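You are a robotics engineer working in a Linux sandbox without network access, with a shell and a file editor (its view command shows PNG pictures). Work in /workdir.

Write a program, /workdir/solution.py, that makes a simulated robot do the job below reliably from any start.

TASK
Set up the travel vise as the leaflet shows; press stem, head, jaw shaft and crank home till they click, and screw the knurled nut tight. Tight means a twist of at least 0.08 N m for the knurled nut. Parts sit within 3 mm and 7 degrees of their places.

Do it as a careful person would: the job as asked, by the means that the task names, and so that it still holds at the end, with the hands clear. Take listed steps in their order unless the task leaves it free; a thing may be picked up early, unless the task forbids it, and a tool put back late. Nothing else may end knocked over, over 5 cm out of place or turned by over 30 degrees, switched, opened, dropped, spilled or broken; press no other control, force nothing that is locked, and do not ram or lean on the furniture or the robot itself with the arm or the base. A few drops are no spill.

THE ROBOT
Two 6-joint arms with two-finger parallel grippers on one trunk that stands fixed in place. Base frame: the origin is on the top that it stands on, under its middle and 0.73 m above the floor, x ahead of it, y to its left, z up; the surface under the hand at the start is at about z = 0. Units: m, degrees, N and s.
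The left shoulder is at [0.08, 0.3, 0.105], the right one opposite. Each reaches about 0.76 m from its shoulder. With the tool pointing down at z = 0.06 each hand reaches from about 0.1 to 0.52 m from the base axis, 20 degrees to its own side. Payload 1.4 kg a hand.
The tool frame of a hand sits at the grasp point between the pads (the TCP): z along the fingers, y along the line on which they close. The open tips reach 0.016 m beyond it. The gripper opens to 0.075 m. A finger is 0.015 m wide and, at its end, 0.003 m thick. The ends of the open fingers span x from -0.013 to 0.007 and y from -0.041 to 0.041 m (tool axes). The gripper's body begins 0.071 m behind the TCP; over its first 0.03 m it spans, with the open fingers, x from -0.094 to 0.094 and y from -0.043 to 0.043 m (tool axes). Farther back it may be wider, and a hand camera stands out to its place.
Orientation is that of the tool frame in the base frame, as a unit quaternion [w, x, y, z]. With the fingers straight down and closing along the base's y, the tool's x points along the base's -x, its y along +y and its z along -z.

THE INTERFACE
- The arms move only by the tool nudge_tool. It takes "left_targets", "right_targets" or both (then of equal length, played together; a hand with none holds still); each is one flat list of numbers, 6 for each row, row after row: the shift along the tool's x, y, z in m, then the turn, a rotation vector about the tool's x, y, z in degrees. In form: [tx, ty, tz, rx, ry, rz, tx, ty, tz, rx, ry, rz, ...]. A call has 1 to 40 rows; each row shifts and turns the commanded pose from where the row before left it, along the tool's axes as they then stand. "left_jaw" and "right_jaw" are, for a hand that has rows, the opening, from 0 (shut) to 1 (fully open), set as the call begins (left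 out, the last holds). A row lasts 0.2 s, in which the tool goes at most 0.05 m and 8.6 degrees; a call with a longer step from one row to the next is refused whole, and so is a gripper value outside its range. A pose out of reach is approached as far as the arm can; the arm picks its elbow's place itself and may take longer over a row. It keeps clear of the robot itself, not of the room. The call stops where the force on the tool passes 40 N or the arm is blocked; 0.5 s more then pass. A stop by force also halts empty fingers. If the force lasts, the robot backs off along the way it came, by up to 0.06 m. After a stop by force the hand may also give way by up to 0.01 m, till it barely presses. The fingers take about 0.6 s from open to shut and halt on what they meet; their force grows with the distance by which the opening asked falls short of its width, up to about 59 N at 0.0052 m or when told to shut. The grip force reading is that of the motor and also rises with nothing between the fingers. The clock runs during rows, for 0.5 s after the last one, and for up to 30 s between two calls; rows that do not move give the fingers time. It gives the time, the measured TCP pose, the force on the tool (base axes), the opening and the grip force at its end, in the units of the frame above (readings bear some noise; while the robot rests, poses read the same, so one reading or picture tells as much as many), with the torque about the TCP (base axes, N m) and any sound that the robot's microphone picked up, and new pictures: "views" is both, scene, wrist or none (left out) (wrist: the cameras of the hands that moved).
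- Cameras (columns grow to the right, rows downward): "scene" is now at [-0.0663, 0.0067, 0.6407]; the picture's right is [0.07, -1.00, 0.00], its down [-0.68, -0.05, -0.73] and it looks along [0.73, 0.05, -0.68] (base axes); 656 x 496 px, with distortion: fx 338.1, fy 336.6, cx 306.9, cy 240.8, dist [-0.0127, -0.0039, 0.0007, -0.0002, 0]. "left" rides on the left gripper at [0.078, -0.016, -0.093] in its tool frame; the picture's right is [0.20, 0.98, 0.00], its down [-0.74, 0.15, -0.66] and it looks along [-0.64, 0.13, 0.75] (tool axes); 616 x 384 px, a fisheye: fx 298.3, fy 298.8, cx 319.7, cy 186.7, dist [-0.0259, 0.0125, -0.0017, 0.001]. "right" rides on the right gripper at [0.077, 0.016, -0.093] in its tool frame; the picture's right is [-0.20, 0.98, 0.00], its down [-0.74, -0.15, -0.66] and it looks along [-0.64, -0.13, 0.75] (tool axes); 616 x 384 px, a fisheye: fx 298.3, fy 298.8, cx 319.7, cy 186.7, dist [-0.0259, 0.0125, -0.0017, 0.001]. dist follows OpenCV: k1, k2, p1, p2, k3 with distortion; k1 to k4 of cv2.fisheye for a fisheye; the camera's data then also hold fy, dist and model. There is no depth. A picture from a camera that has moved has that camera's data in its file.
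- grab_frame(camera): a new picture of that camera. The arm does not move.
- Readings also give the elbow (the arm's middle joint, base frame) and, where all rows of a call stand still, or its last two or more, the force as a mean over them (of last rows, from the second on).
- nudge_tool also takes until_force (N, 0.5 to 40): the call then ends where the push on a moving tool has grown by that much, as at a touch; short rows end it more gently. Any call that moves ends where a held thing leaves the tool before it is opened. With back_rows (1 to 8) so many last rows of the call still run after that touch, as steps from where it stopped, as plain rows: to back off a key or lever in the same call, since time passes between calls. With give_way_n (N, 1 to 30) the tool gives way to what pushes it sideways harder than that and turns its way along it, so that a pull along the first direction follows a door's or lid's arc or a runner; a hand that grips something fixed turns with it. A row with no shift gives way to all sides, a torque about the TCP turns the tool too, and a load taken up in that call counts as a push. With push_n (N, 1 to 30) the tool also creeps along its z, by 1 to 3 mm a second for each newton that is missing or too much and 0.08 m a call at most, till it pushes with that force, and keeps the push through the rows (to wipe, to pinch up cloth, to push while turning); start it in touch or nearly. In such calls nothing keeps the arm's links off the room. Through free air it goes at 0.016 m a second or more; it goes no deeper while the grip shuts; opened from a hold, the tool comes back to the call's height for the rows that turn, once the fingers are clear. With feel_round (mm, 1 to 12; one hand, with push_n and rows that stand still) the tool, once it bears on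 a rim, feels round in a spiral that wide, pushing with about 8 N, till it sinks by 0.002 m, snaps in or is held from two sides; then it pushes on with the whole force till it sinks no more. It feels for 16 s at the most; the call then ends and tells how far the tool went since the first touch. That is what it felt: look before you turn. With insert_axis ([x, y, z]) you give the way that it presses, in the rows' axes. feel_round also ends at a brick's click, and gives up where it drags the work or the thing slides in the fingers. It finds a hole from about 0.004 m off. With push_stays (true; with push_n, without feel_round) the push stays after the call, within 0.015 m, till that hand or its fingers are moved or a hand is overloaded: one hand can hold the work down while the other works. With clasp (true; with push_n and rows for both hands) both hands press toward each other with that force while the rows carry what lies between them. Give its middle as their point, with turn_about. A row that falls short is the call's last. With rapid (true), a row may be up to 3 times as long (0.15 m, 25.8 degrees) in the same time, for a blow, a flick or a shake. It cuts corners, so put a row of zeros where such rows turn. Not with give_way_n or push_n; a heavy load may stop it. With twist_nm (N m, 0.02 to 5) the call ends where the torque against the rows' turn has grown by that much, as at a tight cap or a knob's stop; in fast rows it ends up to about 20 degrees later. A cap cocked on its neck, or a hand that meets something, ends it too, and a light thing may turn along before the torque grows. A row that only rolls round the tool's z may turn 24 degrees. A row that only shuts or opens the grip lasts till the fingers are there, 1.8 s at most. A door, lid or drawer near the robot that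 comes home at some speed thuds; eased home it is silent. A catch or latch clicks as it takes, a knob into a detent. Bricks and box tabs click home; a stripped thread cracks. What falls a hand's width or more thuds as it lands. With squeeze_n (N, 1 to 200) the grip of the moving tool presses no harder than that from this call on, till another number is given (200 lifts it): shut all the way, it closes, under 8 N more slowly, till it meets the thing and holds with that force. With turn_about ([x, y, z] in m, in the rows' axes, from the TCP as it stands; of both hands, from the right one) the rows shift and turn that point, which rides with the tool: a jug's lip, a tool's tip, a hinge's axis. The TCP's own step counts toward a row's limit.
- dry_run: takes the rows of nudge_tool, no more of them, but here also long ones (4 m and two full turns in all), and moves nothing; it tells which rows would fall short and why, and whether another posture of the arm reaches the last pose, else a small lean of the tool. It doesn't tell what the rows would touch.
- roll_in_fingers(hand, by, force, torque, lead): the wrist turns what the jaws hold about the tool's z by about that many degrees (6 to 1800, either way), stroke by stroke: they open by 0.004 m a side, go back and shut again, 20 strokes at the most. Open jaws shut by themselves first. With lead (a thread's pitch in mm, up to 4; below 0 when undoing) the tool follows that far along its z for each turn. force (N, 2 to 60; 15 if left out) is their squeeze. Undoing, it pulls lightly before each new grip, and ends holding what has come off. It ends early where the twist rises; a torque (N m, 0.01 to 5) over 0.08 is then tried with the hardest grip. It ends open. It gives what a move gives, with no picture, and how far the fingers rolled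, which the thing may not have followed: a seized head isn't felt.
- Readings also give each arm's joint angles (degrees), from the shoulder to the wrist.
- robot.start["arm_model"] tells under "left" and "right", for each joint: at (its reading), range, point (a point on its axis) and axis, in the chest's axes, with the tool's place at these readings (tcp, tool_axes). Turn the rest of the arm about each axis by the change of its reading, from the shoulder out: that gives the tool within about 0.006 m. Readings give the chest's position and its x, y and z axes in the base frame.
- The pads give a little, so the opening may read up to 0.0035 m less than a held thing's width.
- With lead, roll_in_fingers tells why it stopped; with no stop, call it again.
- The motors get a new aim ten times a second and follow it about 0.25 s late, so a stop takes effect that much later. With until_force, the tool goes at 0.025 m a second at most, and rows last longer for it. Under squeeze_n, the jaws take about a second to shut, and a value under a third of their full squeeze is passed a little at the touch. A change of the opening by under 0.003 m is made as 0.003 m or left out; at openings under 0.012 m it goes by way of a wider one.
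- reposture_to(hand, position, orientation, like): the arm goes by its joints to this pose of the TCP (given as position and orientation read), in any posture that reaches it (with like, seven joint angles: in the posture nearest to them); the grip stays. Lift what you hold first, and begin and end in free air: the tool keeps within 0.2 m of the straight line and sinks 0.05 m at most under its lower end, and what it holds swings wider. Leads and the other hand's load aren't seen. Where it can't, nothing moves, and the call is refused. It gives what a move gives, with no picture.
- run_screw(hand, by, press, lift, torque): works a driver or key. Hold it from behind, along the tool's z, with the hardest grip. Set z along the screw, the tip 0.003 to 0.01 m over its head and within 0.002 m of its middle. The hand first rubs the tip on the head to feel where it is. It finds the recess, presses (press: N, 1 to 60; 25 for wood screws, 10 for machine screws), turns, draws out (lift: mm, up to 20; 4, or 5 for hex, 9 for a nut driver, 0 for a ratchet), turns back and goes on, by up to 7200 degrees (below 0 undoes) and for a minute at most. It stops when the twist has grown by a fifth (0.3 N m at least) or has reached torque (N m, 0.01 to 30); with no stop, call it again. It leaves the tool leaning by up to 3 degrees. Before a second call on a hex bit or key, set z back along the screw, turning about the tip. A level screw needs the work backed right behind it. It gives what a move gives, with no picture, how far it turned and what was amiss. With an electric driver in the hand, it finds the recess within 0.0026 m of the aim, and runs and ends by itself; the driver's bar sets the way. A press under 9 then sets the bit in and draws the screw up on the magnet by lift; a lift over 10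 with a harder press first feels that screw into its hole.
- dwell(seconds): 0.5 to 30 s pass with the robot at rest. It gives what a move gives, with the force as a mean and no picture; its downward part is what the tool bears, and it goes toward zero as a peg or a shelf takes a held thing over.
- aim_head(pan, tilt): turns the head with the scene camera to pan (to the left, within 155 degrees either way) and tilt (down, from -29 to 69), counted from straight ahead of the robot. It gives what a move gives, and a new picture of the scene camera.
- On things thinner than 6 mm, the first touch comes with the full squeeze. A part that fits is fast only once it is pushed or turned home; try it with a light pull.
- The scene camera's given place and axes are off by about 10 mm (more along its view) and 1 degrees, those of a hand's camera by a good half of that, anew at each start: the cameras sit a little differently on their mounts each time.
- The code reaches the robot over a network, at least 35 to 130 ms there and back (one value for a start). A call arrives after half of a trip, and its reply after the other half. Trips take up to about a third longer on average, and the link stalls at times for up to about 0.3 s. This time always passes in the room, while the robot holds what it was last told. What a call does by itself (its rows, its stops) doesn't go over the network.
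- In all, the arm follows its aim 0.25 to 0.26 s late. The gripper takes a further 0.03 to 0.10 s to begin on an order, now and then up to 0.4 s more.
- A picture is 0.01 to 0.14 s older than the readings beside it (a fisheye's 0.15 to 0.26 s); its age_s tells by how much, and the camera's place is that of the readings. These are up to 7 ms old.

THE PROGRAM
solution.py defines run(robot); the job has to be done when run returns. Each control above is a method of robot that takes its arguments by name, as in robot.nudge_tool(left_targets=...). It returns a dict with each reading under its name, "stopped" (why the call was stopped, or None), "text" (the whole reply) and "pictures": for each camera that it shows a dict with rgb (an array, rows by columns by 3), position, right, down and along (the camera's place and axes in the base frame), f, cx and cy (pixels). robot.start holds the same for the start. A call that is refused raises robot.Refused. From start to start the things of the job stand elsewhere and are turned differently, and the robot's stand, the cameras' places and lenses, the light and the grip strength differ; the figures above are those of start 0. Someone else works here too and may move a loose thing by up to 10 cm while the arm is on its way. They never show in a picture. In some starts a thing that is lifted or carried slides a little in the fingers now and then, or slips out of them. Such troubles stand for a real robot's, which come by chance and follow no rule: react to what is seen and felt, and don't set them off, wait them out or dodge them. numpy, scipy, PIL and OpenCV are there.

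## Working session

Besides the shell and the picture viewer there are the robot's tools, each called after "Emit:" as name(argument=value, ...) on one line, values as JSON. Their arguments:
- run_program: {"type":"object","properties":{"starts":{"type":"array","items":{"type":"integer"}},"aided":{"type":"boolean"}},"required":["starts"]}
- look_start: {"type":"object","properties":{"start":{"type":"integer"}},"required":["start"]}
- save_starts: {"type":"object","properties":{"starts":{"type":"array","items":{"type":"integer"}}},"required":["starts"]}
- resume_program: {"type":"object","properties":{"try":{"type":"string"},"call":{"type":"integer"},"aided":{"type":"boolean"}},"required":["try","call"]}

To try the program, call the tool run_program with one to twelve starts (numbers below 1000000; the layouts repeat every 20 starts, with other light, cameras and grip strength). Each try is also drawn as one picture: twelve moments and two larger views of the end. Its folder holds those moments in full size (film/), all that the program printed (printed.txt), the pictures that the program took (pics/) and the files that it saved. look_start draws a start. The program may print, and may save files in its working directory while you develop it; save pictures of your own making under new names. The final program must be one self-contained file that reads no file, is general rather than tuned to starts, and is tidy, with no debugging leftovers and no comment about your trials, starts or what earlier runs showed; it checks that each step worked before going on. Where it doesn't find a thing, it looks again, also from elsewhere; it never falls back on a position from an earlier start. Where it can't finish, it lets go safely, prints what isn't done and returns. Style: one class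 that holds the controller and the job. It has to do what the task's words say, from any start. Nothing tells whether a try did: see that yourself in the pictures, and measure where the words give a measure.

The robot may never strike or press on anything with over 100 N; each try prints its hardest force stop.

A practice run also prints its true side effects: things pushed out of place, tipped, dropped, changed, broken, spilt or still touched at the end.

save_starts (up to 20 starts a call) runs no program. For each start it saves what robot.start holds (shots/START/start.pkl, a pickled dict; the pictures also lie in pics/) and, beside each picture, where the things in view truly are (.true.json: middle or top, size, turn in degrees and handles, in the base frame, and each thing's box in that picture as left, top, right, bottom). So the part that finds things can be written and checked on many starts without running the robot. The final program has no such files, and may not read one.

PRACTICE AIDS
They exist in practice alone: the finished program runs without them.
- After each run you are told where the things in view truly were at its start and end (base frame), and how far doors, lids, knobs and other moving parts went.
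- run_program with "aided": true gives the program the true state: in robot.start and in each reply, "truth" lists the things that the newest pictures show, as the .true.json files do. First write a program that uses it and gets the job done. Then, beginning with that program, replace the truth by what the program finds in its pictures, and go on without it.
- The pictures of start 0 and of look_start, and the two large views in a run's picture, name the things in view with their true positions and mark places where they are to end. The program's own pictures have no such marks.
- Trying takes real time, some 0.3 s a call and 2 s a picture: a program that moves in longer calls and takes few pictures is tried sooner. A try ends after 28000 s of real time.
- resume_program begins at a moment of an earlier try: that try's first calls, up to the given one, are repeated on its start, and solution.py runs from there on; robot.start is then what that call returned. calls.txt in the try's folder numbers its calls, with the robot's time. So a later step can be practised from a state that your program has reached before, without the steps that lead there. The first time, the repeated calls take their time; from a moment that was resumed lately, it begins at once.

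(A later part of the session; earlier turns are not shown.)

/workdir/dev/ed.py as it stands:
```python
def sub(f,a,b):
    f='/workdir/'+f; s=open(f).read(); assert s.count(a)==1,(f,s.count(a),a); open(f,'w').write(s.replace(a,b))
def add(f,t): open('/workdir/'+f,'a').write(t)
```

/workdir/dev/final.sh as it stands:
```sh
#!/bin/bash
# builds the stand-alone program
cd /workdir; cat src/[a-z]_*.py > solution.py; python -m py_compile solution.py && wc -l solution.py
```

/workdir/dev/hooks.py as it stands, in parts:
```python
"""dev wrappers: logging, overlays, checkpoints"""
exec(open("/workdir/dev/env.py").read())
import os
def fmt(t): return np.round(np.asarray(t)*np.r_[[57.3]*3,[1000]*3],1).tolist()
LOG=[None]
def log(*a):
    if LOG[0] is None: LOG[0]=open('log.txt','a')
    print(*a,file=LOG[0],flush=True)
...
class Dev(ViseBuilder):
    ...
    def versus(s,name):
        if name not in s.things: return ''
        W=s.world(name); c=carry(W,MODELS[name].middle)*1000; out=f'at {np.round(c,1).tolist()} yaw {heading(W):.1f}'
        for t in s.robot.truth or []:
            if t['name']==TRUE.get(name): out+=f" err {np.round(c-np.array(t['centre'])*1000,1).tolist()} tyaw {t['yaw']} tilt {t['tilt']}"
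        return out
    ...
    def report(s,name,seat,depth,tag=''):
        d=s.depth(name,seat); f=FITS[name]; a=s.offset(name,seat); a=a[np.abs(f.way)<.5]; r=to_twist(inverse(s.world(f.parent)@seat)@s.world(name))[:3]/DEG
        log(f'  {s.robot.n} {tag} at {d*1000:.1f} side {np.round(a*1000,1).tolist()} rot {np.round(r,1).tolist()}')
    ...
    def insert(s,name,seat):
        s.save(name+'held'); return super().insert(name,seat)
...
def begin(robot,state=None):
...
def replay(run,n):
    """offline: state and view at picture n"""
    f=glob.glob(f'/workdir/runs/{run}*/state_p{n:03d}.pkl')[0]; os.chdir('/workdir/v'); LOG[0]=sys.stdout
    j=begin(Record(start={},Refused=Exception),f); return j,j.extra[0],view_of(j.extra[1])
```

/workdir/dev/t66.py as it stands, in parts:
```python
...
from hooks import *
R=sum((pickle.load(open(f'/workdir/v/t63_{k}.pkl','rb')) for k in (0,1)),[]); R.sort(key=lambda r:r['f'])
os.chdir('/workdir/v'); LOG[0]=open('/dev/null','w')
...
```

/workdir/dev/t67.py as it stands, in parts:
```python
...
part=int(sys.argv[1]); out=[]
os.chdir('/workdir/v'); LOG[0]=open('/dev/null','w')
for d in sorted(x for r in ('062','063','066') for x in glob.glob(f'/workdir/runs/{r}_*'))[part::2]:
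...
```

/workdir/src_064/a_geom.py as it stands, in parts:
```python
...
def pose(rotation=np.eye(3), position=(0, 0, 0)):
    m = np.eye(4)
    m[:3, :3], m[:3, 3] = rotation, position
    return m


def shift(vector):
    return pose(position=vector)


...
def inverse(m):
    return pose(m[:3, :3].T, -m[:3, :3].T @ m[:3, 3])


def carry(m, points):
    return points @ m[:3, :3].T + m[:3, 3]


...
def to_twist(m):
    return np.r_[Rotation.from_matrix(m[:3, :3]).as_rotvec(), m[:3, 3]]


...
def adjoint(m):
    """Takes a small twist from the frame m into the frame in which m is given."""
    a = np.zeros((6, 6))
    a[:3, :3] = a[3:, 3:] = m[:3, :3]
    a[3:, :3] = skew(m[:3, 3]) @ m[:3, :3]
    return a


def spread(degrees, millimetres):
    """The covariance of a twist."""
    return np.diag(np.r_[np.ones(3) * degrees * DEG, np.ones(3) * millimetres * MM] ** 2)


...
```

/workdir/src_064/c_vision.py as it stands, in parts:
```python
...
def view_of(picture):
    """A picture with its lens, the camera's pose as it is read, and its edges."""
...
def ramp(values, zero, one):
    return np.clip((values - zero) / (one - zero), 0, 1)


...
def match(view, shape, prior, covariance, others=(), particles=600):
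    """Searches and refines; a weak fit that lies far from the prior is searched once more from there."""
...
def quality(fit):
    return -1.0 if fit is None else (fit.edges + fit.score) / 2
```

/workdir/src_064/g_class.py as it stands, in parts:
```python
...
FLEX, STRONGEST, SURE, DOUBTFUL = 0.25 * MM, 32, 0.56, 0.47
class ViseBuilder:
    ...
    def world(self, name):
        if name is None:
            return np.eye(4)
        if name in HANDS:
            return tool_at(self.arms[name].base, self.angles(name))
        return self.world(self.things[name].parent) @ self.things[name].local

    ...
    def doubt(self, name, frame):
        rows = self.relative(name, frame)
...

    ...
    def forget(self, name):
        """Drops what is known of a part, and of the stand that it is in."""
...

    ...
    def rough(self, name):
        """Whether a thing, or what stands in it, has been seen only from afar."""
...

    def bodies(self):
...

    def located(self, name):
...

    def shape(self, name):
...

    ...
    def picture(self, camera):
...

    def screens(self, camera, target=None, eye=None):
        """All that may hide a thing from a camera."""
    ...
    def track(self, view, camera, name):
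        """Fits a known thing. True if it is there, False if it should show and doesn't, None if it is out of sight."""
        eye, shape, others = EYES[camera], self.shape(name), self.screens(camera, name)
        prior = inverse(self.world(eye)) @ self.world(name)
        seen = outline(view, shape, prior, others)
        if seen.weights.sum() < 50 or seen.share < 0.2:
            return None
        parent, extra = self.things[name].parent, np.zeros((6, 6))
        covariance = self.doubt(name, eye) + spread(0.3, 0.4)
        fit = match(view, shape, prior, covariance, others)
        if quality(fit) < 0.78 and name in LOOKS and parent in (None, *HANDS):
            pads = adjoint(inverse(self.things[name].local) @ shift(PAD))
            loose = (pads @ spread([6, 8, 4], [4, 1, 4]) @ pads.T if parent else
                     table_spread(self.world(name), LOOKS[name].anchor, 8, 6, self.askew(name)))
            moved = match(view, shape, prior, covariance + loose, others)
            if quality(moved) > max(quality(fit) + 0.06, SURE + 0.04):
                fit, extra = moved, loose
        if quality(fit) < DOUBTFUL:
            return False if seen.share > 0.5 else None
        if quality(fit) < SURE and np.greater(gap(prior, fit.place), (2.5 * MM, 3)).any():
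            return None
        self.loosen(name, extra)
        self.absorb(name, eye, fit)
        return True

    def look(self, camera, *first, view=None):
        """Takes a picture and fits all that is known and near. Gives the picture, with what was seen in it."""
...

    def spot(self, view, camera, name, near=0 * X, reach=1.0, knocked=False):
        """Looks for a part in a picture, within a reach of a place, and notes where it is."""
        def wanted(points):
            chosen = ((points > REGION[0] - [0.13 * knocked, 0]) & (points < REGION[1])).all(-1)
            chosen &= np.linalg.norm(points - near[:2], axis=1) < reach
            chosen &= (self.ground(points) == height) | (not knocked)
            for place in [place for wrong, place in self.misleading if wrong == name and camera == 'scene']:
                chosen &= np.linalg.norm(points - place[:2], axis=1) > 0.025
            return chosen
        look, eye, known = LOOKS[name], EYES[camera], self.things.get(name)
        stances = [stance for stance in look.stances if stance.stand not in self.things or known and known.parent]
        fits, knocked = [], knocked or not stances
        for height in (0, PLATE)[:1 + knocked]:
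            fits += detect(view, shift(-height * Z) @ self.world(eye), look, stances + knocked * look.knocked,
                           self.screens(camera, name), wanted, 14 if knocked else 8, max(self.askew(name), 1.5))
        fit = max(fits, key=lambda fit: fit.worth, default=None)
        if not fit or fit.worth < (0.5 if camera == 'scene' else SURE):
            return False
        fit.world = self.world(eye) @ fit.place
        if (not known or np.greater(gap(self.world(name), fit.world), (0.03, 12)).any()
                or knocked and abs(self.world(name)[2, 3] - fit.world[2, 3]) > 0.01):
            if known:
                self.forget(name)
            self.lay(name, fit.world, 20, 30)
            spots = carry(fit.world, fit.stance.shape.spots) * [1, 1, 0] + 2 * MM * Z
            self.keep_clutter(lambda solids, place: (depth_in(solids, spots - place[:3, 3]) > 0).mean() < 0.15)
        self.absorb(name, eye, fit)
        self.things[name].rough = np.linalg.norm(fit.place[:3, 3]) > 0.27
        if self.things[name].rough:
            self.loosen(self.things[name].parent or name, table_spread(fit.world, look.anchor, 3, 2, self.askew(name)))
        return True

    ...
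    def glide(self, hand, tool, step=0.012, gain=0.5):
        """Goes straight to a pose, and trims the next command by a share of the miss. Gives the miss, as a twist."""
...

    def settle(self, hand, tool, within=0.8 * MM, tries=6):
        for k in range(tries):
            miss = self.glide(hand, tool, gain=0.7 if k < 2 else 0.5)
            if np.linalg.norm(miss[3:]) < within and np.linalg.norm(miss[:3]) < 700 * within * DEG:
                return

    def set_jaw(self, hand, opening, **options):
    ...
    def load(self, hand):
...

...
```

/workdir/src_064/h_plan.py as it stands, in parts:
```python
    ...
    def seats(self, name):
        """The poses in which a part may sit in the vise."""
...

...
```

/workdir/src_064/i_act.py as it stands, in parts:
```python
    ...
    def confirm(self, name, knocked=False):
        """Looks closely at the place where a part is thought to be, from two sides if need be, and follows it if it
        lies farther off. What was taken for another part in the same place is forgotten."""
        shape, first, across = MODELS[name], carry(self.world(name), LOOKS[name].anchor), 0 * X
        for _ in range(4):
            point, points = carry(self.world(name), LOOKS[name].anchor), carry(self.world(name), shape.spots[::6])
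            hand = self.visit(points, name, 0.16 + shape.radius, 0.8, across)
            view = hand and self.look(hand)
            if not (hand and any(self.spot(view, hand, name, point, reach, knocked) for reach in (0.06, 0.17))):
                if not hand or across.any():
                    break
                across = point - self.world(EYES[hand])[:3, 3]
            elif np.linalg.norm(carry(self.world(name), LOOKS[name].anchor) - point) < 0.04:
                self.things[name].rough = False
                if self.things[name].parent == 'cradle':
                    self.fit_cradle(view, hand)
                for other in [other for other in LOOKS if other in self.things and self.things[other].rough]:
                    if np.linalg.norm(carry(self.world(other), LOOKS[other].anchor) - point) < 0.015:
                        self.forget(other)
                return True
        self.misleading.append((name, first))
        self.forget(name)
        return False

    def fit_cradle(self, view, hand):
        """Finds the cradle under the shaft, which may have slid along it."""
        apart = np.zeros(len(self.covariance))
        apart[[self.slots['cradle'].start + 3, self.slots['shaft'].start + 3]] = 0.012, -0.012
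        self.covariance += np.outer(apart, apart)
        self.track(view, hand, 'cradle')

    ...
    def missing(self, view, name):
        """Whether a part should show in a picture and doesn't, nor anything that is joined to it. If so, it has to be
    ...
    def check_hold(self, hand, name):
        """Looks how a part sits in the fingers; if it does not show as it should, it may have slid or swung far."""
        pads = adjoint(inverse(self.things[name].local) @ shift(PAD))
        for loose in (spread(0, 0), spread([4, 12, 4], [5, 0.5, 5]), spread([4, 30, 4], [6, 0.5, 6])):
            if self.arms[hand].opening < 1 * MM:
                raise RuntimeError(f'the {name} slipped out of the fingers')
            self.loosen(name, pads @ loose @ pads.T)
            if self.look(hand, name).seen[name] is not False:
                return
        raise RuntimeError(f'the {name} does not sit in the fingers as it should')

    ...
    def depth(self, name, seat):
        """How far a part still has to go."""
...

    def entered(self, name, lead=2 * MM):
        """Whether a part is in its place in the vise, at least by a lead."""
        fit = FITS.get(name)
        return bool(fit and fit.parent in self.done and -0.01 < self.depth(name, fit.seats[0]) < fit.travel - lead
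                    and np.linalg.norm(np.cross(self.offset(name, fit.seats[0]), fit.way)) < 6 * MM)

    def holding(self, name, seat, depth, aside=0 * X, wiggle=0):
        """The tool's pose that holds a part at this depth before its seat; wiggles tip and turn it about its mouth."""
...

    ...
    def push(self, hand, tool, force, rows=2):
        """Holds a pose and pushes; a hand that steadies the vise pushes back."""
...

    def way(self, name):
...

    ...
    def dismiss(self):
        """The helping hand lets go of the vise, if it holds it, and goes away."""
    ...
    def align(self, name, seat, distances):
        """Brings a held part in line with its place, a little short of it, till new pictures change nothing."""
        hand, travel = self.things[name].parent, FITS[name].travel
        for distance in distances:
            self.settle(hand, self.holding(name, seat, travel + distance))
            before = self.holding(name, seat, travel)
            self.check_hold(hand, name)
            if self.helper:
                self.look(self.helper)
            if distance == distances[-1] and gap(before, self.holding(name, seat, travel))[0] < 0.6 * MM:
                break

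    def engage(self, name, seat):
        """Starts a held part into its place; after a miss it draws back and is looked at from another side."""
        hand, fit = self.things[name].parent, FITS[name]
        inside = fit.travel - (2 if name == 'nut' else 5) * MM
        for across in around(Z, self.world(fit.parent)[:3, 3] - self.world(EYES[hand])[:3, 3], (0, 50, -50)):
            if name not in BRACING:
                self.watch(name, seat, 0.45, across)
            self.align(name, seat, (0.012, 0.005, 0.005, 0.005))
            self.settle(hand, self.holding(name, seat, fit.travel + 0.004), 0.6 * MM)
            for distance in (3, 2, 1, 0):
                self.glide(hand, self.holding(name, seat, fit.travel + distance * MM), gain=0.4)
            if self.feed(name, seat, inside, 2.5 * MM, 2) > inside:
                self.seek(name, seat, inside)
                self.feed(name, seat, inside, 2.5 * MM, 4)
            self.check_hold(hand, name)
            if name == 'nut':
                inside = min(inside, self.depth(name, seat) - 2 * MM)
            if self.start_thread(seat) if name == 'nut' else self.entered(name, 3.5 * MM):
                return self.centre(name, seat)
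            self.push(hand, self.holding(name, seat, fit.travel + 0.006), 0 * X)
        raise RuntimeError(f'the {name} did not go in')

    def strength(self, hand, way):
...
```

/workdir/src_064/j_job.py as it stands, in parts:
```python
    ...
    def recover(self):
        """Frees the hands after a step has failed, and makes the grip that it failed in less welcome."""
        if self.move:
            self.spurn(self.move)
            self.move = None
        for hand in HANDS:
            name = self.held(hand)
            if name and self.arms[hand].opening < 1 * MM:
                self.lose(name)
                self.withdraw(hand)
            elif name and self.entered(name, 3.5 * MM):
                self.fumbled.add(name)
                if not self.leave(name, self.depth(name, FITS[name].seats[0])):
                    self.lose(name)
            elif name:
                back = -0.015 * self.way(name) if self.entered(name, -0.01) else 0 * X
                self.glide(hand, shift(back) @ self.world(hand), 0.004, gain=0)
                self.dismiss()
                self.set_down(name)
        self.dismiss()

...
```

```bash
cd /workdir && cat > dev/t68.py <<'EOF'
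import sys; sys.path.insert(0,'/workdir/dev')
from hooks import *
R=sum((pickle.load(open(f'/workdir/v/t63_{k}.pkl','rb')) for k in (0,1)),[]); R.sort(key=lambda r:(r['name'],r['f']))
os.chdir('/workdir/v'); LOG[0]=open('/dev/null','w')
for n in LOOKS:
    q=np.array([r['qt'] for r in R if r['name']==n and r['own']]); h=np.array([r['qt'] for r in R if r['name']==n and not r['own']]+[np.nan])
    print(n,len(q),np.percentile(q,[5,25,50,75]),len(h)-1,np.nanpercentile(h,[5,25,50,75]))
def far(n,A,B): return np.linalg.norm(carry(A,HULLS[n])-carry(B,HULLS[n]),axis=1).max()*1000
for r in R:
    if not(.58<r['qt']<.78 and r['ql']>r['qt']+.045): continue
    j=begin(Record(start={},Refused=Exception),r['f']); cam=j.extra[0]; view=view_of(j.extra[1]); name=r['name']; eye=EYES[cam]; shape=MODELS[name]
    if not r['own']:
        e=j.world(eye)[:3,3]
        near=[n for n in j.bodies() if n in LOOKS and not j.rough(n) and np.linalg.norm(j.world(n)[:3,3]-e)<.3]; near.sort(key=lambda n:-j.shape(n).radius)
        for n in near[:near.index(name)]: j.track(view,cam,n)
    others=j.screens(cam,name); prior=inverse(j.world(eye))@j.world(name); cov=j.doubt(name,eye)+spread(.3,.4)
    pads=adjoint(inverse(j.things[name].local)@shift(PAD)); loose=pads@spread([6,8,4],[4,1,4])@pads.T
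    out=f"{name[:5]} {r['f'][14:].replace('_start','_').replace('/state_p',' ')[:-4]} {'own' if r['own'] else 'HELP'} {r['qt']:.2f} old {r['ql']:.2f}{'*' if r['ql']>r['qt']+.06 else ' '} {far(name,r['tight'],r['loose']):.0f}mm"
    for lo in (.58,.5):
        mv=match(view,shape,prior,cov+loose*ramp(r['qt'],.78,lo)**2,others)
        out+=f" | {quality(mv):.2f}{'*' if quality(mv)>r['qt']+.06 else ' '} {far(name,r['tight'],j.world(eye)@mv.place):.0f}mm"
    if '*' in out: print(out)
EOF
python dev/t68.py
```

```text
pedestal 57 [0.47 0.71 0.76 0.81] 0 [nan nan nan nan]
screen 119 [0.74 0.79 0.82 0.84] 57 [0.71 0.74 0.77 0.79]
rest 152 [0.72 0.74 0.79 0.84] 20 [0.63 0.68 0.71 0.74]
shaft 233 [0.63 0.67 0.71 0.73] 116 [0.56 0.64 0.66 0.7 ]
stem 179 [0.6  0.68 0.72 0.76] 96 [0.43 0.68 0.74 0.79]
head 206 [0.61 0.68 0.72 0.76] 16 [0.61 0.62 0.66 0.7 ]
crank 299 [0.68 0.71 0.74 0.77] 111 [0.32 0.62 0.71 0.76]
sleeve 115 [0.74 0.8  0.83 0.85] 17 [0.63 0.68 0.73 0.78]
nut 152 [0.7  0.79 0.84 0.88] 2 [0.66 0.7  0.75 0.8 ]
crank 062_113 813 own 0.71 old 0.77* 3mm | 0.77  3mm | 0.76  2mm
crank 062_118 750 HELP 0.65 old 0.76* 2mm | 0.76* 2mm | 0.72* 2mm
crank 063_164 780 own 0.71 old 0.78* 2mm | 0.77* 1mm | 0.77  1mm
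crank 063_168 758 own 0.60 old 0.74* 6mm | 0.74* 6mm | 0.74* 6mm
crank 063_170 685 HELP 0.60 old 0.66* 2mm | 0.66* 2mm | 0.67* 1mm
crank 063_170 752 own 0.69 old 0.76* 4mm | 0.72  3mm | 0.76* 4mm
crank 063_172 586 HELP 0.60 old 0.68* 1mm | 0.69* 1mm | 0.69* 1mm
crank 063_176 686 HELP 0.62 old 0.67  6mm | 0.68* 5mm | 0.68  4mm
crank 066_204 814 own 0.65 old 0.71* 4mm | 0.72* 4mm | 0.67  2mm
crank 066_204 865 own 0.60 old 0.76* 5mm | 0.76* 5mm | 0.76* 5mm
crank 066_219 935 own 0.73 old 0.79* 5mm | 0.76  3mm | 0.71  2mm
crank 066_219 940 HELP 0.62 old 0.73* 2mm | 0.71* 2mm | 0.63  2mm
nut 062_113 920 own 0.76 old 0.84* 1mm | 0.77  0mm | 0.76  0mm
nut 063_165 762 own 0.68 old 0.78* 3mm | 0.79* 3mm | 0.78* 2mm
nut 063_170 800 own 0.71 old 0.78* 1mm | 0.76  1mm | 0.72  1mm
nut 063_172 673 own 0.64 old 0.73* 2mm | 0.72* 2mm | 0.74* 2mm
nut 063_178 872 own 0.67 old 0.76* 2mm | 0.72  1mm | 0.72  1mm
nut 063_178 877 HELP 0.65 old 0.71* 1mm | 0.71* 1mm | 0.71  1mm
nut 066_219 1036 own 0.75 old 0.85* 4mm | 0.76  0mm | 0.76  0mm
pedes 063_161 111 own 0.66 old 0.73* 3mm | 0.73* 3mm | 0.73* 3mm
pedes 063_170 064 own 0.63 old 0.80* 4mm | 0.80* 4mm | 0.79* 4mm
scree 063_162 398 HELP 0.70 old 0.80* 7mm | 0.80* 6mm | 0.80* 6mm
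scree 066_204 300 own 0.74 old 0.80* 9mm | 0.80* 8mm | 0.80* 8mm
shaft 063_161 622 HELP 0.65 old 0.72* 6mm | 0.69  6mm | 0.66  2mm
shaft 063_178 631 HELP 0.64 old 0.71* 5mm | 0.61  2mm | 0.67  3mm
shaft 066_213 538 HELP 0.66 old 0.76* 4mm | 0.75* 2mm | 0.66  1mm
sleev 063_163 197 HELP 0.65 old 0.75* 11mm | 0.67  2mm | 0.66  2mm
sleev 066_215 184 HELP 0.65 old 0.74* 3mm | 0.68  2mm | 0.68  2mm
stem 062_100 068 HELP 0.65 old 0.70  6mm | 0.75* 6mm | 0.76* 6mm
stem 062_101 293 own 0.66 old 0.70  3mm | 0.72* 3mm | 0.72* 3mm
stem 062_112 157 HELP 0.69 old 0.76* 3mm | 0.71  1mm | 0.70  1mm
stem 062_112 161 own 0.72 old 0.79* 7mm | 0.74  5mm | 0.71  7mm
stem 062_112 162 HELP 0.73 old 0.79* 3mm | 0.76  0mm | 0.75  0mm
stem 062_113 176 own 0.72 old 0.84* 9mm | 0.78* 1mm | 0.80* 1mm
stem 062_113 181 HELP 0.74 old 0.80* 4mm | 0.75  0mm | 0.75  0mm
stem 062_113 185 HELP 0.71 old 0.79* 7mm | 0.72  2mm | 0.69  2mm
stem 062_115 063 own 0.69 old 0.76* 4mm | 0.67  0mm | 0.68  1mm
stem 062_115 144 own 0.75 old 0.82* 4mm | 0.80  3mm | 0.76  1mm
stem 062_116 133 own 0.67 old 0.74* 9mm | 0.72  8mm | 0.72  7mm
stem 062_119 100 HELP 0.74 old 0.83* 4mm | 0.76  0mm | 0.76  0mm
stem 062_119 108 HELP 0.73 old 0.81* 2mm | 0.73  1mm | 0.73  1mm
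stem 062_121 147 own 0.71 old 0.78* 8mm | 0.78* 6mm | 0.73  0mm
stem 062_121 151 own 0.60 old 0.73* 6mm | 0.75* 5mm | 0.75* 5mm
stem 062_121 152 HELP 0.72 old 0.78* 10mm | 0.72  1mm | 0.72  1mm
stem 062_141 133 own 0.70 old 0.77* 10mm | 0.71  3mm | 0.69  1mm
stem 062_141 147 own 0.62 old 0.71* 11mm | 0.72* 9mm | 0.72* 9mm
stem 062_141 156 HELP 0.72 old 0.79* 9mm | 0.76  2mm | 0.77  2mm
stem 062_141 204 own 0.59 old 0.71* 18mm | 0.71* 16mm | 0.70* 15mm
stem 062_141 212 own 0.71 old 0.78* 4mm | 0.77* 4mm | 0.77* 4mm
stem 062_141 213 HELP 0.60 old 0.75* 10mm | 0.75* 11mm | 0.63  10mm
stem 062_141 217 own 0.66 old 0.75* 6mm | 0.75* 6mm | 0.75* 6mm
stem 063_161 161 HELP 0.61 old 0.68* 7mm | 0.68* 7mm | 0.67* 4mm
stem 063_161 170 HELP 0.65 old 0.72* 6mm | 0.72* 5mm | 0.71  4mm
stem 063_161 179 own 0.70 old 0.77* 6mm | 0.68  2mm | 0.67  2mm
stem 063_163 093 HELP 0.70 old 0.78* 10mm | 0.70  4mm | 0.75  3mm
stem 063_163 100 HELP 0.68 old 0.73  9mm | 0.75* 9mm | 0.68  1mm
stem 063_164 103 own 0.66 old 0.73* 5mm | 0.74* 5mm | 0.73* 5mm
stem 063_164 108 HELP 0.69 old 0.76* 22mm | 0.71  3mm | 0.70  2mm
stem 063_164 111 own 0.71 old 0.84* 11mm | 0.79* 11mm | 0.69  2mm
stem 063_165 156 own 0.66 old 0.77* 3mm | 0.64  1mm | 0.64  0mm
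stem 063_170 093 own 0.68 old 0.75* 10mm | 0.69  3mm | 0.68  1mm
stem 063_173 055 own 0.70 old 0.77* 10mm | 0.72  5mm | 0.71  1mm
stem 063_173 062 own 0.71 old 0.79* 7mm | 0.72  0mm | 0.72  0mm
stem 063_176 134 own 0.61 old 0.79* 7mm | 0.79* 7mm | 0.76* 7mm
stem 063_176 139 own 0.71 old 0.79* 6mm | 0.76  4mm | 0.74  3mm
stem 063_176 146 HELP 0.68 old 0.81* 8mm | 0.77* 3mm | 0.72  1mm
stem 063_176 152 HELP 0.72 old 0.78* 2mm | 0.76  2mm | 0.76  2mm
stem 063_179 112 own 0.67 old 0.76* 5mm | 0.77* 4mm | 0.73* 2mm
stem 066_219 097 own 0.61 old 0.69* 9mm | 0.74* 7mm | 0.73* 7mm
stem 066_219 165 own 0.59 old 0.66* 18mm | 0.65  17mm | 0.70* 13mm
stem 066_219 198 own 0.59 old 0.69* 14mm | 0.68* 10mm | 0.64  10mm
stem 066_219 288 own 0.64 old 0.71* 1mm | 0.70  2mm | 0.69  3mm
numpy/lib/_nanfunctions_impl.py:1406: RuntimeWarning: All-NaN slice encountered
  return _nanquantile_unchecked(
```

```bash
cd /workdir && python - <<'EOF'
import glob,re
tot=0
for f in sorted(glob.glob('runs/05[5-9]_*/log.txt')+glob.glob('runs/06[0-36]_*/log.txt')):
    done=[]
    for l in open(f):
        m=re.match(r'STEP (\w+) True',l)
        if m and m[1] not in('overview','clear_hands'): done.append(m[1].replace('set_',''))
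        if l.startswith(' look') and done:
            tot+=1
            if 'MISS' in l:
                miss=eval(l[l.index('MISS')+4:]); fits=l[:l.index('MISS')]
                if set(miss)&set(done): print('ALONE' if not any(d[:4]+' ' in fits for d in done) else '     ',f[5:-8],done[-1],l.strip()[:120])
print(tot)
EOF
```

```text
      062_start100 shaft look 661 r scre 66; rest 59; head 49; slee 84 MISS ['shaft']
      062_start101 stem look 383 l slee 73; pede 72 d7.1,1.2 MISS ['stem']
      062_start101 stem look 390 l slee 74; pede 75 d1.5,0.2 MISS ['stem']
      062_start101 shaft look 920 r shaf 60 d1.5,0.2; scre 68 d0.9,0.3; rest 67; slee 73 d0.6,0.5 MISS ['head']
      062_start101 shaft look 932 r scre 53 d1.8,0.3; rest 63; shaf 48; slee 80 MISS ['head']
      062_start101 shaft look 938 r scre 56; rest 62; head 51; slee 79 MISS ['shaft']
      062_start112 shaft look 1105 r shaf 59 d2.2,0.3; scre 62 d0.9,0.1; rest 61; slee 77 MISS ['head']
      062_start112 shaft look 1119 r scre 57 d1.4,0.2; rest 59; head 47; slee 82 MISS ['shaft']
      062_start112 shaft look 1127 r scre 58; rest 60; head 54; slee 83 MISS ['shaft']
      062_start113 shaft look 819 r shaf 57 d1.8,0.4; scre 66 d1.1,0.5; rest 67 MISS ['head']
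      062_start113 shaft look 821 r shaf 55 d1.2,0.1; scre 62; rest 68 MISS ['head']
      062_start113 shaft look 832 r scre 57 d0.8,0.2; rest 65 d0.5,0.3; stem 49 d0.7,0.2; head 54 d0.8,0.3 MISS ['shaft']
      062_start113 shaft look 836 r scre 60; rest 65; stem 49; head 54 MISS ['shaft']
      062_start115 shaft look 705 r scre 67 d2.2,0.2; rest 65; stem 54; slee 77 MISS ['head']
      062_start115 shaft look 716 r scre 65 d1.6,0.1; rest 64; stem 50; head 50 d0.7,0.3; slee 81 MISS ['shaft']
      062_start115 shaft look 724 r scre 64; rest 63; stem 48; head 54; slee 82 MISS ['shaft']
      062_start116 shaft look 669 r scre 68 d2.5,0.5; rest 59; slee 69 d1.0,0.8 MISS ['head']
      062_start116 shaft look 683 r scre 55 d0.9,0.2; rest 58; head 57; slee 69 d0.6,0.5 MISS ['shaft']
      062_start116 shaft look 691 r scre 54; rest 58; head 58; slee 67 MISS ['shaft']
      062_start117 shaft look 844 r shaf 59 d2.0,0.3; scre 65 d1.5,0.3; rest 62; slee 74 MISS ['head']
      062_start117 shaft look 846 r shaf 55 d0.8,0.3; scre 56 d0.7,0.3; rest 63; slee 70 MISS ['head']
      062_start117 shaft look 858 r scre 61; rest 62; slee 75 MISS ['shaft', 'head']
      062_start117 shaft look 866 r scre 61; rest 63; head 55 d0.9,0.3; slee 71 MISS ['shaft']
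      062_start119 shaft look 756 r scre 58; rest 68; head 59; slee 75 MISS ['shaft']
      062_start119 crank look 813 l pede 78 d1.6,0.3; scre 80 d0.9,0.3; rest 73; cran 81 d0.5,0.4; slee 86 MISS ['head']
      062_start119 crank look 817 l pede 80; scre 79; rest 75; cran 82; slee 86 MISS ['head']
      062_start141 shaft look 853 r shaf 52 d0.9,0.2; scre 55 d0.9,0.2; rest 63 MISS ['head']
      062_start141 shaft look 855 r shaf 58 d1.5,0.4; scre 47 d1.7,0.3; rest 59 MISS ['head']
      062_start141 shaft look 867 r scre 50 d1.0,0.4; rest 58 d0.5,0.3; head 53 d0.7,0.2 MISS ['shaft']
      062_start141 shaft look 871 r rest 58; head 53 MISS ['screen', 'shaft']
      063_start162 shaft look 802 r scre 58; rest 64; head 59; slee 85 MISS ['shaft']
      063_start163 rest look 357 r scre 83; pede 87 d1.2,0.3; rest 84 d1.4,0.7; slee 79 MISS ['stem']
      063_start163 shaft look 738 r shaf 52 d1.2,0.5; scre 59 d0.7,0.1; rest 62 MISS ['head']
      063_start163 shaft look 747 r scre 60 d0.9,0.1; rest 59; stem 56 d0.5,0.2; slee 67 d0.7,0.4 MISS ['shaft', 'head']
      063_start163 shaft look 755 r scre 63; rest 58; slee 67 MISS ['shaft', 'head']
      063_start163 shaft look 781 r scre 65 d0.9,0.7; rest 63; shaf 54 d1.2,0.2 MISS ['head']
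      063_start165 shaft look 669 r shaf 54; scre 55; rest 62 MISS ['head']
      063_start168 shaft look 687 r rest 72 d1.6,0.3; shaf 63 d0.7,0.2; head 66 d1.6,0.3; cran 73 d2.8,0.5 MISS ['screen']
      063_start168 shaft look 692 r rest 80; shaf 59; head 65; cran 73 MISS ['screen']
      063_start170 shaft look 685 r rest 82 d3.8,0.7; shaf 69 d0.9,0.3; head 67 d1.1,0.3; cran 66 d4.2,1.2 MISS ['screen']
      063_start170 shaft look 725 r scre 61 d1.2,0.3; rest 59 d0.7,0.3; stem 58; head 55 MISS ['shaft']
      063_start170 shaft look 733 r scre 62; rest 58; stem 58; head 54 MISS ['shaft']
      063_start176 shaft look 706 r shaf 64 d0.9,0.2; scre 65 d0.6,0.2; rest 70 d0.6,0.3; slee 76 d0.6,0.3 MISS ['head']
      063_start176 shaft look 719 r scre 56 d1.2,0.2; rest 66; head 55; slee 84 MISS ['shaft']
      063_start176 shaft look 724 r scre 58; rest 64; head 53; slee 80 MISS ['shaft']
      063_start178 shaft look 783 r shaf 59 d2.1,0.4; scre 59; rest 54 d0.6,0.3; slee 75 MISS ['head']
      063_start178 shaft look 793 r scre 60 d1.4,0.2; rest 59; head 48 d0.5,0.2; slee 77 MISS ['shaft']
      063_start178 shaft look 797 r scre 62; rest 59; slee 78 MISS ['shaft']
      066_start204 shaft look 782 r rest 75 d2.2,0.4; shaf 62 d0.7,0.3; head 66; cran 61 d2.1,0.2 MISS ['screen']
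      066_start213 shaft look 698 r shaf 57 d2.3,0.4; scre 64; rest 57 MISS ['head']
      066_start213 shaft look 700 r shaf 48 d1.2,0.4; scre 54 d0.6,0.4; rest 61 MISS ['head']
      066_start213 shaft look 710 r scre 63 d1.1,0.3; rest 61; stem 72 d1.1,0.4; head 56 d1.2,0.3; slee 73 MISS ['shaft']
      066_start213 shaft look 718 r scre 62; rest 63; stem 53; head 50; slee 75 MISS ['shaft']
      066_start213 shaft look 759 r scre 66 d1.6,0.5; rest 63; shaf 60 d1.1,0.3 MISS ['head']
      066_start219 shaft look 954 r scre 59 d1.4,0.1; rest 67; head 55; slee 82 d0.7,0.3 MISS ['shaft']
      066_start219 shaft look 958 r scre 60; rest 69; head 55; slee 82 MISS ['shaft']
      066_start219 shaft look 961 r scre 58; rest 67; head 55; slee 81 MISS ['shaft']
3463
```

```bash
cd /workdir && python - <<'EOF'
import sys; sys.path.insert(0,'dev')
from ed import *
g='src/g_class.py'; i='src/i_act.py'; j='src/j_job.py'
sub(g,'''        """Fits a known thing. True if it is there, False if it should show and doesn't, None if it is out of sight."""
        eye, shape''','''        """Fits a known thing. True if it is there, False if it should show and doesn't, None if it is out of sight.
        The worse a held part fits, the farther it may have slid."""
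        eye, shape''')
sub(g,'''            pads = adjoint(inverse(self.things[name].local) @ shift(PAD))
            loose = (pads @ spread([6, 8, 4], [4, 1, 4])''','''            pads = ramp(quality(fit), 0.78, 0.54) * adjoint(inverse(self.things[name].local) @ shift(PAD))
            loose = (pads @ spread([6, 8, 4], [4, 1, 4])''')
sub(g,'''    def spot(self, view, camera, name, near=0 * X, reach=1.0, knocked=False):
        """Looks for a part in a picture, within a reach of a place, and notes where it is."""''','''    def spot(self, view, camera, name, near=0 * X, reach=1.0, knocked=False, glance=False):
        """Looks for a part in a picture, within a reach of a place, and notes where it is. For a mere glance, in a
        picture of something else, it has to show clearly."""''')
sub(g,'''(0.5 if camera == 'scene' else SURE):''','''(0.5 if camera == 'scene' else SURE + 0.09 * glance):''')
sub(g,'''        self.things[name].rough = np.linalg.norm(fit.place[:3, 3]) > 0.27''','''        self.things[name].rough = glance or np.linalg.norm(fit.place[:3, 3]) > 0.27''')
sub(g,'''        for k in range(tries):
            miss = self.glide(hand, tool, gain=0.7 if k < 2 else 0.5)
            if np.linalg.norm(miss[3:]) < within and np.linalg.norm(miss[:3]) < 700 * within * DEG:
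                return
''','''        """Glides until the tool is at a pose. False if something keeps it far off."""
        trim = self.arms[hand].trim
        for k in range(tries):
            miss = self.glide(hand, tool, gain=0.7 if k < 2 else 0.5)
            if np.linalg.norm(miss[3:]) < within and np.linalg.norm(miss[:3]) < 700 * within * DEG:
                break
            if k > 1 and np.linalg.norm(miss[3:]) > 8 * MM:
                self.arms[hand].trim = trim
                return False
        return True
''')
sub(i,'''        """Looks closely at the place where a part is thought to be, from two sides if need be, and follows it if it
        lies farther off. What was taken for another part in the same place is forgotten."""''','''        """Looks closely at the place where a part is thought to be, from two sides if need be, and follows it if it
        lies farther off."""''')
sub(i,'''                for other in [other for other in LOOKS if other in self.things and self.things[other].rough]:
                    if np.linalg.norm(carry(self.world(other), LOOKS[other].anchor) - point) < 0.015:
                        self.forget(other)
                return True
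''','''                self.check_neighbours(view, hand, point)
                return True
''')
sub(i,'''    def fit_cradle(self, view, hand):''','''    def check_neighbours(self, view, hand, point):
        """Follows the loose parts round the place of one that was found, since they may have been moved. What was
        taken for another part in that very place is forgotten."""
        for name in [name for name in LOOKS if self.located(name) and self.things[name].rough]:
            place = carry(self.world(name), LOOKS[name].anchor)
            if np.linalg.norm(place - point) < 0.015:
                self.forget(name)
            elif np.linalg.norm(place - point) < 0.25 and not self.things[name].parent and name not in self.fumbled:
                self.spot(view, hand, name, place, 0.13, glance=True)

    def fit_cradle(self, view, hand):''')
sub(i,'''        """Looks how a part sits in the fingers; if it does not show as it should, it may have slid or swung far."""''','''        """Looks how a part sits in the fingers; if it does not show as it should, it may have slid or swung far.
        Gives the picture."""''')
sub(i,'''            if self.look(hand, name).seen[name] is not False:
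                return
''','''            view = self.look(hand, name)
            if view.seen[name] is not False:
                return view
''')
sub(i,'''    def entered(self, name, lead=2 * MM):''','''    def entered(self, name, lead=2 * MM, aside=6 * MM):''')
sub(i,'''fit.way)) < 6 * MM)''','''fit.way)) < aside)''')
sub(i,'''            self.settle(hand, self.holding(name, seat, travel + distance))
            before = self.holding(name, seat, travel)
            self.check_hold(hand, name)
''','''            if not self.settle(hand, self.holding(name, seat, travel + distance)) and distance < distances[0]:
                raise RuntimeError(f'the {name} meets something short of its place')
            before = self.holding(name, seat, travel)
            if self.missing(self.check_hold(hand, name), 'pedestal'):
                raise RuntimeError('the vise is not where it was')
''')
sub(i,'''            self.push(hand, self.holding(name, seat, fit.travel + 0.006), 0 * X)
        raise RuntimeError(f'the {name} did not go in')
''','''            self.back_out(name, 0.012)
        raise RuntimeError(f'the {name} did not go in')

    def back_out(self, name, margin):
        """Draws a held part straight back from its place, since it may be farther in than it seems."""
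        hand, fit = self.things[name].parent, FITS[name]
        length = margin + max(fit.travel - self.depth(name, fit.seats[0]), 0)
        self.push(hand, self.world(hand), 0 * X)
        self.glide(hand, shift(-length * self.way(name)) @ self.world(hand), 0.004, gain=0)
''')
sub(j,'''                back = -0.015 * self.way(name) if self.entered(name, -0.01) else 0 * X
                self.glide(hand, shift(back) @ self.world(hand), 0.004, gain=0)
                self.dismiss()
''','''                if self.entered(name, -0.025, 0.03):
                    self.back_out(name, 0.02)
                self.dismiss()
''')
EOF
grep -n "def spot" -A3 dev/hooks.py | head; grep -n "def settle" -A3 dev/hooks.py
```

```text
40:    def spot(s,view,camera,name,*a,**k):
41-        s.fits={}; t=time.time(); r=super().spot(view,camera,name,*a,**k)
42-        log(' spot',s.robot.n,camera,name,r,s.fits.get(name),s.versus(name),f'{time.time()-t:.1f}s')
43-        if name=='nut' or camera!='scene': s.snap(view,camera,'s')
84:    def settle(s,hand,tool,*a,**k):
85-        n=s.robot.n; super().settle(hand,tool,*a,**k); m=to_twist(inverse(tool)@s.world(hand))
86-        if np.linalg.norm(m[3:])>0.002: log(' settle',n,s.robot.n,fmt(m))
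87-    def dump(s,tag,extra=None):
```

```bash
cd /workdir && python - <<'EOF'
import sys; sys.path.insert(0,'dev')
from ed import *
h='dev/hooks.py'
sub(h,'''        n=s.robot.n; super().settle(hand,tool,*a,**k); m=to_twist(inverse(tool)@s.world(hand))
        if np.linalg.norm(m[3:])>0.002: log(' settle',n,s.robot.n,fmt(m))
''','''        n=s.robot.n; r=super().settle(hand,tool,*a,**k); m=to_twist(inverse(tool)@s.world(hand))
        if np.linalg.norm(m[3:])>0.002: log(' settle',n,s.robot.n,fmt(m),*([] if r else ['BLOCKED']))
        return r
    def back_out(s,name,margin):
        d=s.depth(name,FITS[name].seats[0]); super().back_out(name,margin); s.report(name,FITS[name].seats[0],0,f'back_out from {d*1000:.1f}')
''')
sub(h,'''        s.fits={}; t=time.time(); r=super().spot(view,camera,name,*a,**k)
''','''        s.fits={}; t=time.time(); b=name in s.things and s.world(name)[:3,3]; r=super().spot(view,camera,name,*a,**k)
        if k.get('glance'):
            if r: log(' glance',s.robot.n,name,s.fits.get(name),f'by {np.linalg.norm(s.world(name)[:3,3]-b)*1000:.0f}',s.versus(name))
            return r
''')
EOF
cat dev/full.sh dev/sum.py; bash dev/final.sh && python dev/lint.py; bash dev/full.sh; cat solution.py
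```

```text
#!/bin/bash
cat > /workdir/solution.py <<'F'
import sys; sys.path.insert(0,'/workdir/dev')
from hooks import *
def run(robot):
    try: begin(robot).build()
    except Exception:
        import traceback; log(traceback.format_exc())
F
"""sum.py [N runs | run ids]: compact summary of the last runs"""
import sys,glob,re,os
runs=sorted(glob.glob('/workdir/runs/*')); a=sys.argv[1:] or ['1']
runs=runs[-int(a[0]):] if len(a[0])<3 else [r for r in runs if os.path.basename(r)[:3] in a]
for r in runs:
    out=[]; line=''; t0=0; n0=0
    for l in open(r+'/log.txt'):
        w=l.split()
        if not w: continue
        if w[0]=='PLAN': line+=' '+(w[2][0].upper()+('>' if w[6]=='None' else '') if w[2]!='NONE' else 'NONE')
        elif w[0]=='route' and w[2]=='None': line+='~'
        elif w[0]=='PERCH': line+=' perch'+w[3][0]
        elif w[0]=='high': line+=' high'+w[2]
        elif 'seek' in w[:2]: line+=' seek'
        elif w[0]=='thread': line+=' thread'+w[1][0]
        elif w[0]=='screw': line+=' '+' '.join(w[:3])+' '+re.search(r'last \[(.*?)\]',l)[1].replace('.','').replace('  ',' ')[-20:]
        elif len(w)>1 and w[1]=='press': line+=' '+re.findall(r'\d+N',l)[-1]
        elif len(w)>1 and w[1]=='left' and w[0].isdigit(): line+=f' [{w[2][0]}{w[4]}]'
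        elif w[0]=='spot' and w[4]=='False': line+='?'
        elif w[0]=='#' and 'thud' in l: line+=' THUD'
        elif w[0]=='TROUBLE': line+='\n   !! '+l[8:].strip().replace('; the commanded pose is now the measured one','')[:170]+'\n   '
        elif w[0]=='STEP': step=w[1][:6]+('' if w[2]=='True' else ' FAILED')
        elif w[0]=='==' and w[2] in('overview','set_pedestal','stem','sleeve','rest','screen','head','shaft','crank','nut','clear_hands'):
            n=int(w[4]); out.append(f'{line.strip()} ={w[2][:6]}({n-n0})' if line else ''); line=''; n0=n
        elif 'Error' in l or 'File' in l: line+='\n'+l.rstrip()[:150]
    print(os.path.basename(r),'; '.join(o for o in out if o),line)
2402 solution.py
unused def run
unused def __init__
long route 43
long plan 57
no docstring: ['__init__', 'wanted', 'clear', 'holds']
blank runs [] lines 2402
import sys; sys.path.insert(0,'/workdir/dev')
from hooks import *
def run(robot):
    try: begin(robot).build()
    except Exception:
        import traceback; log(traceback.format_exc())
```

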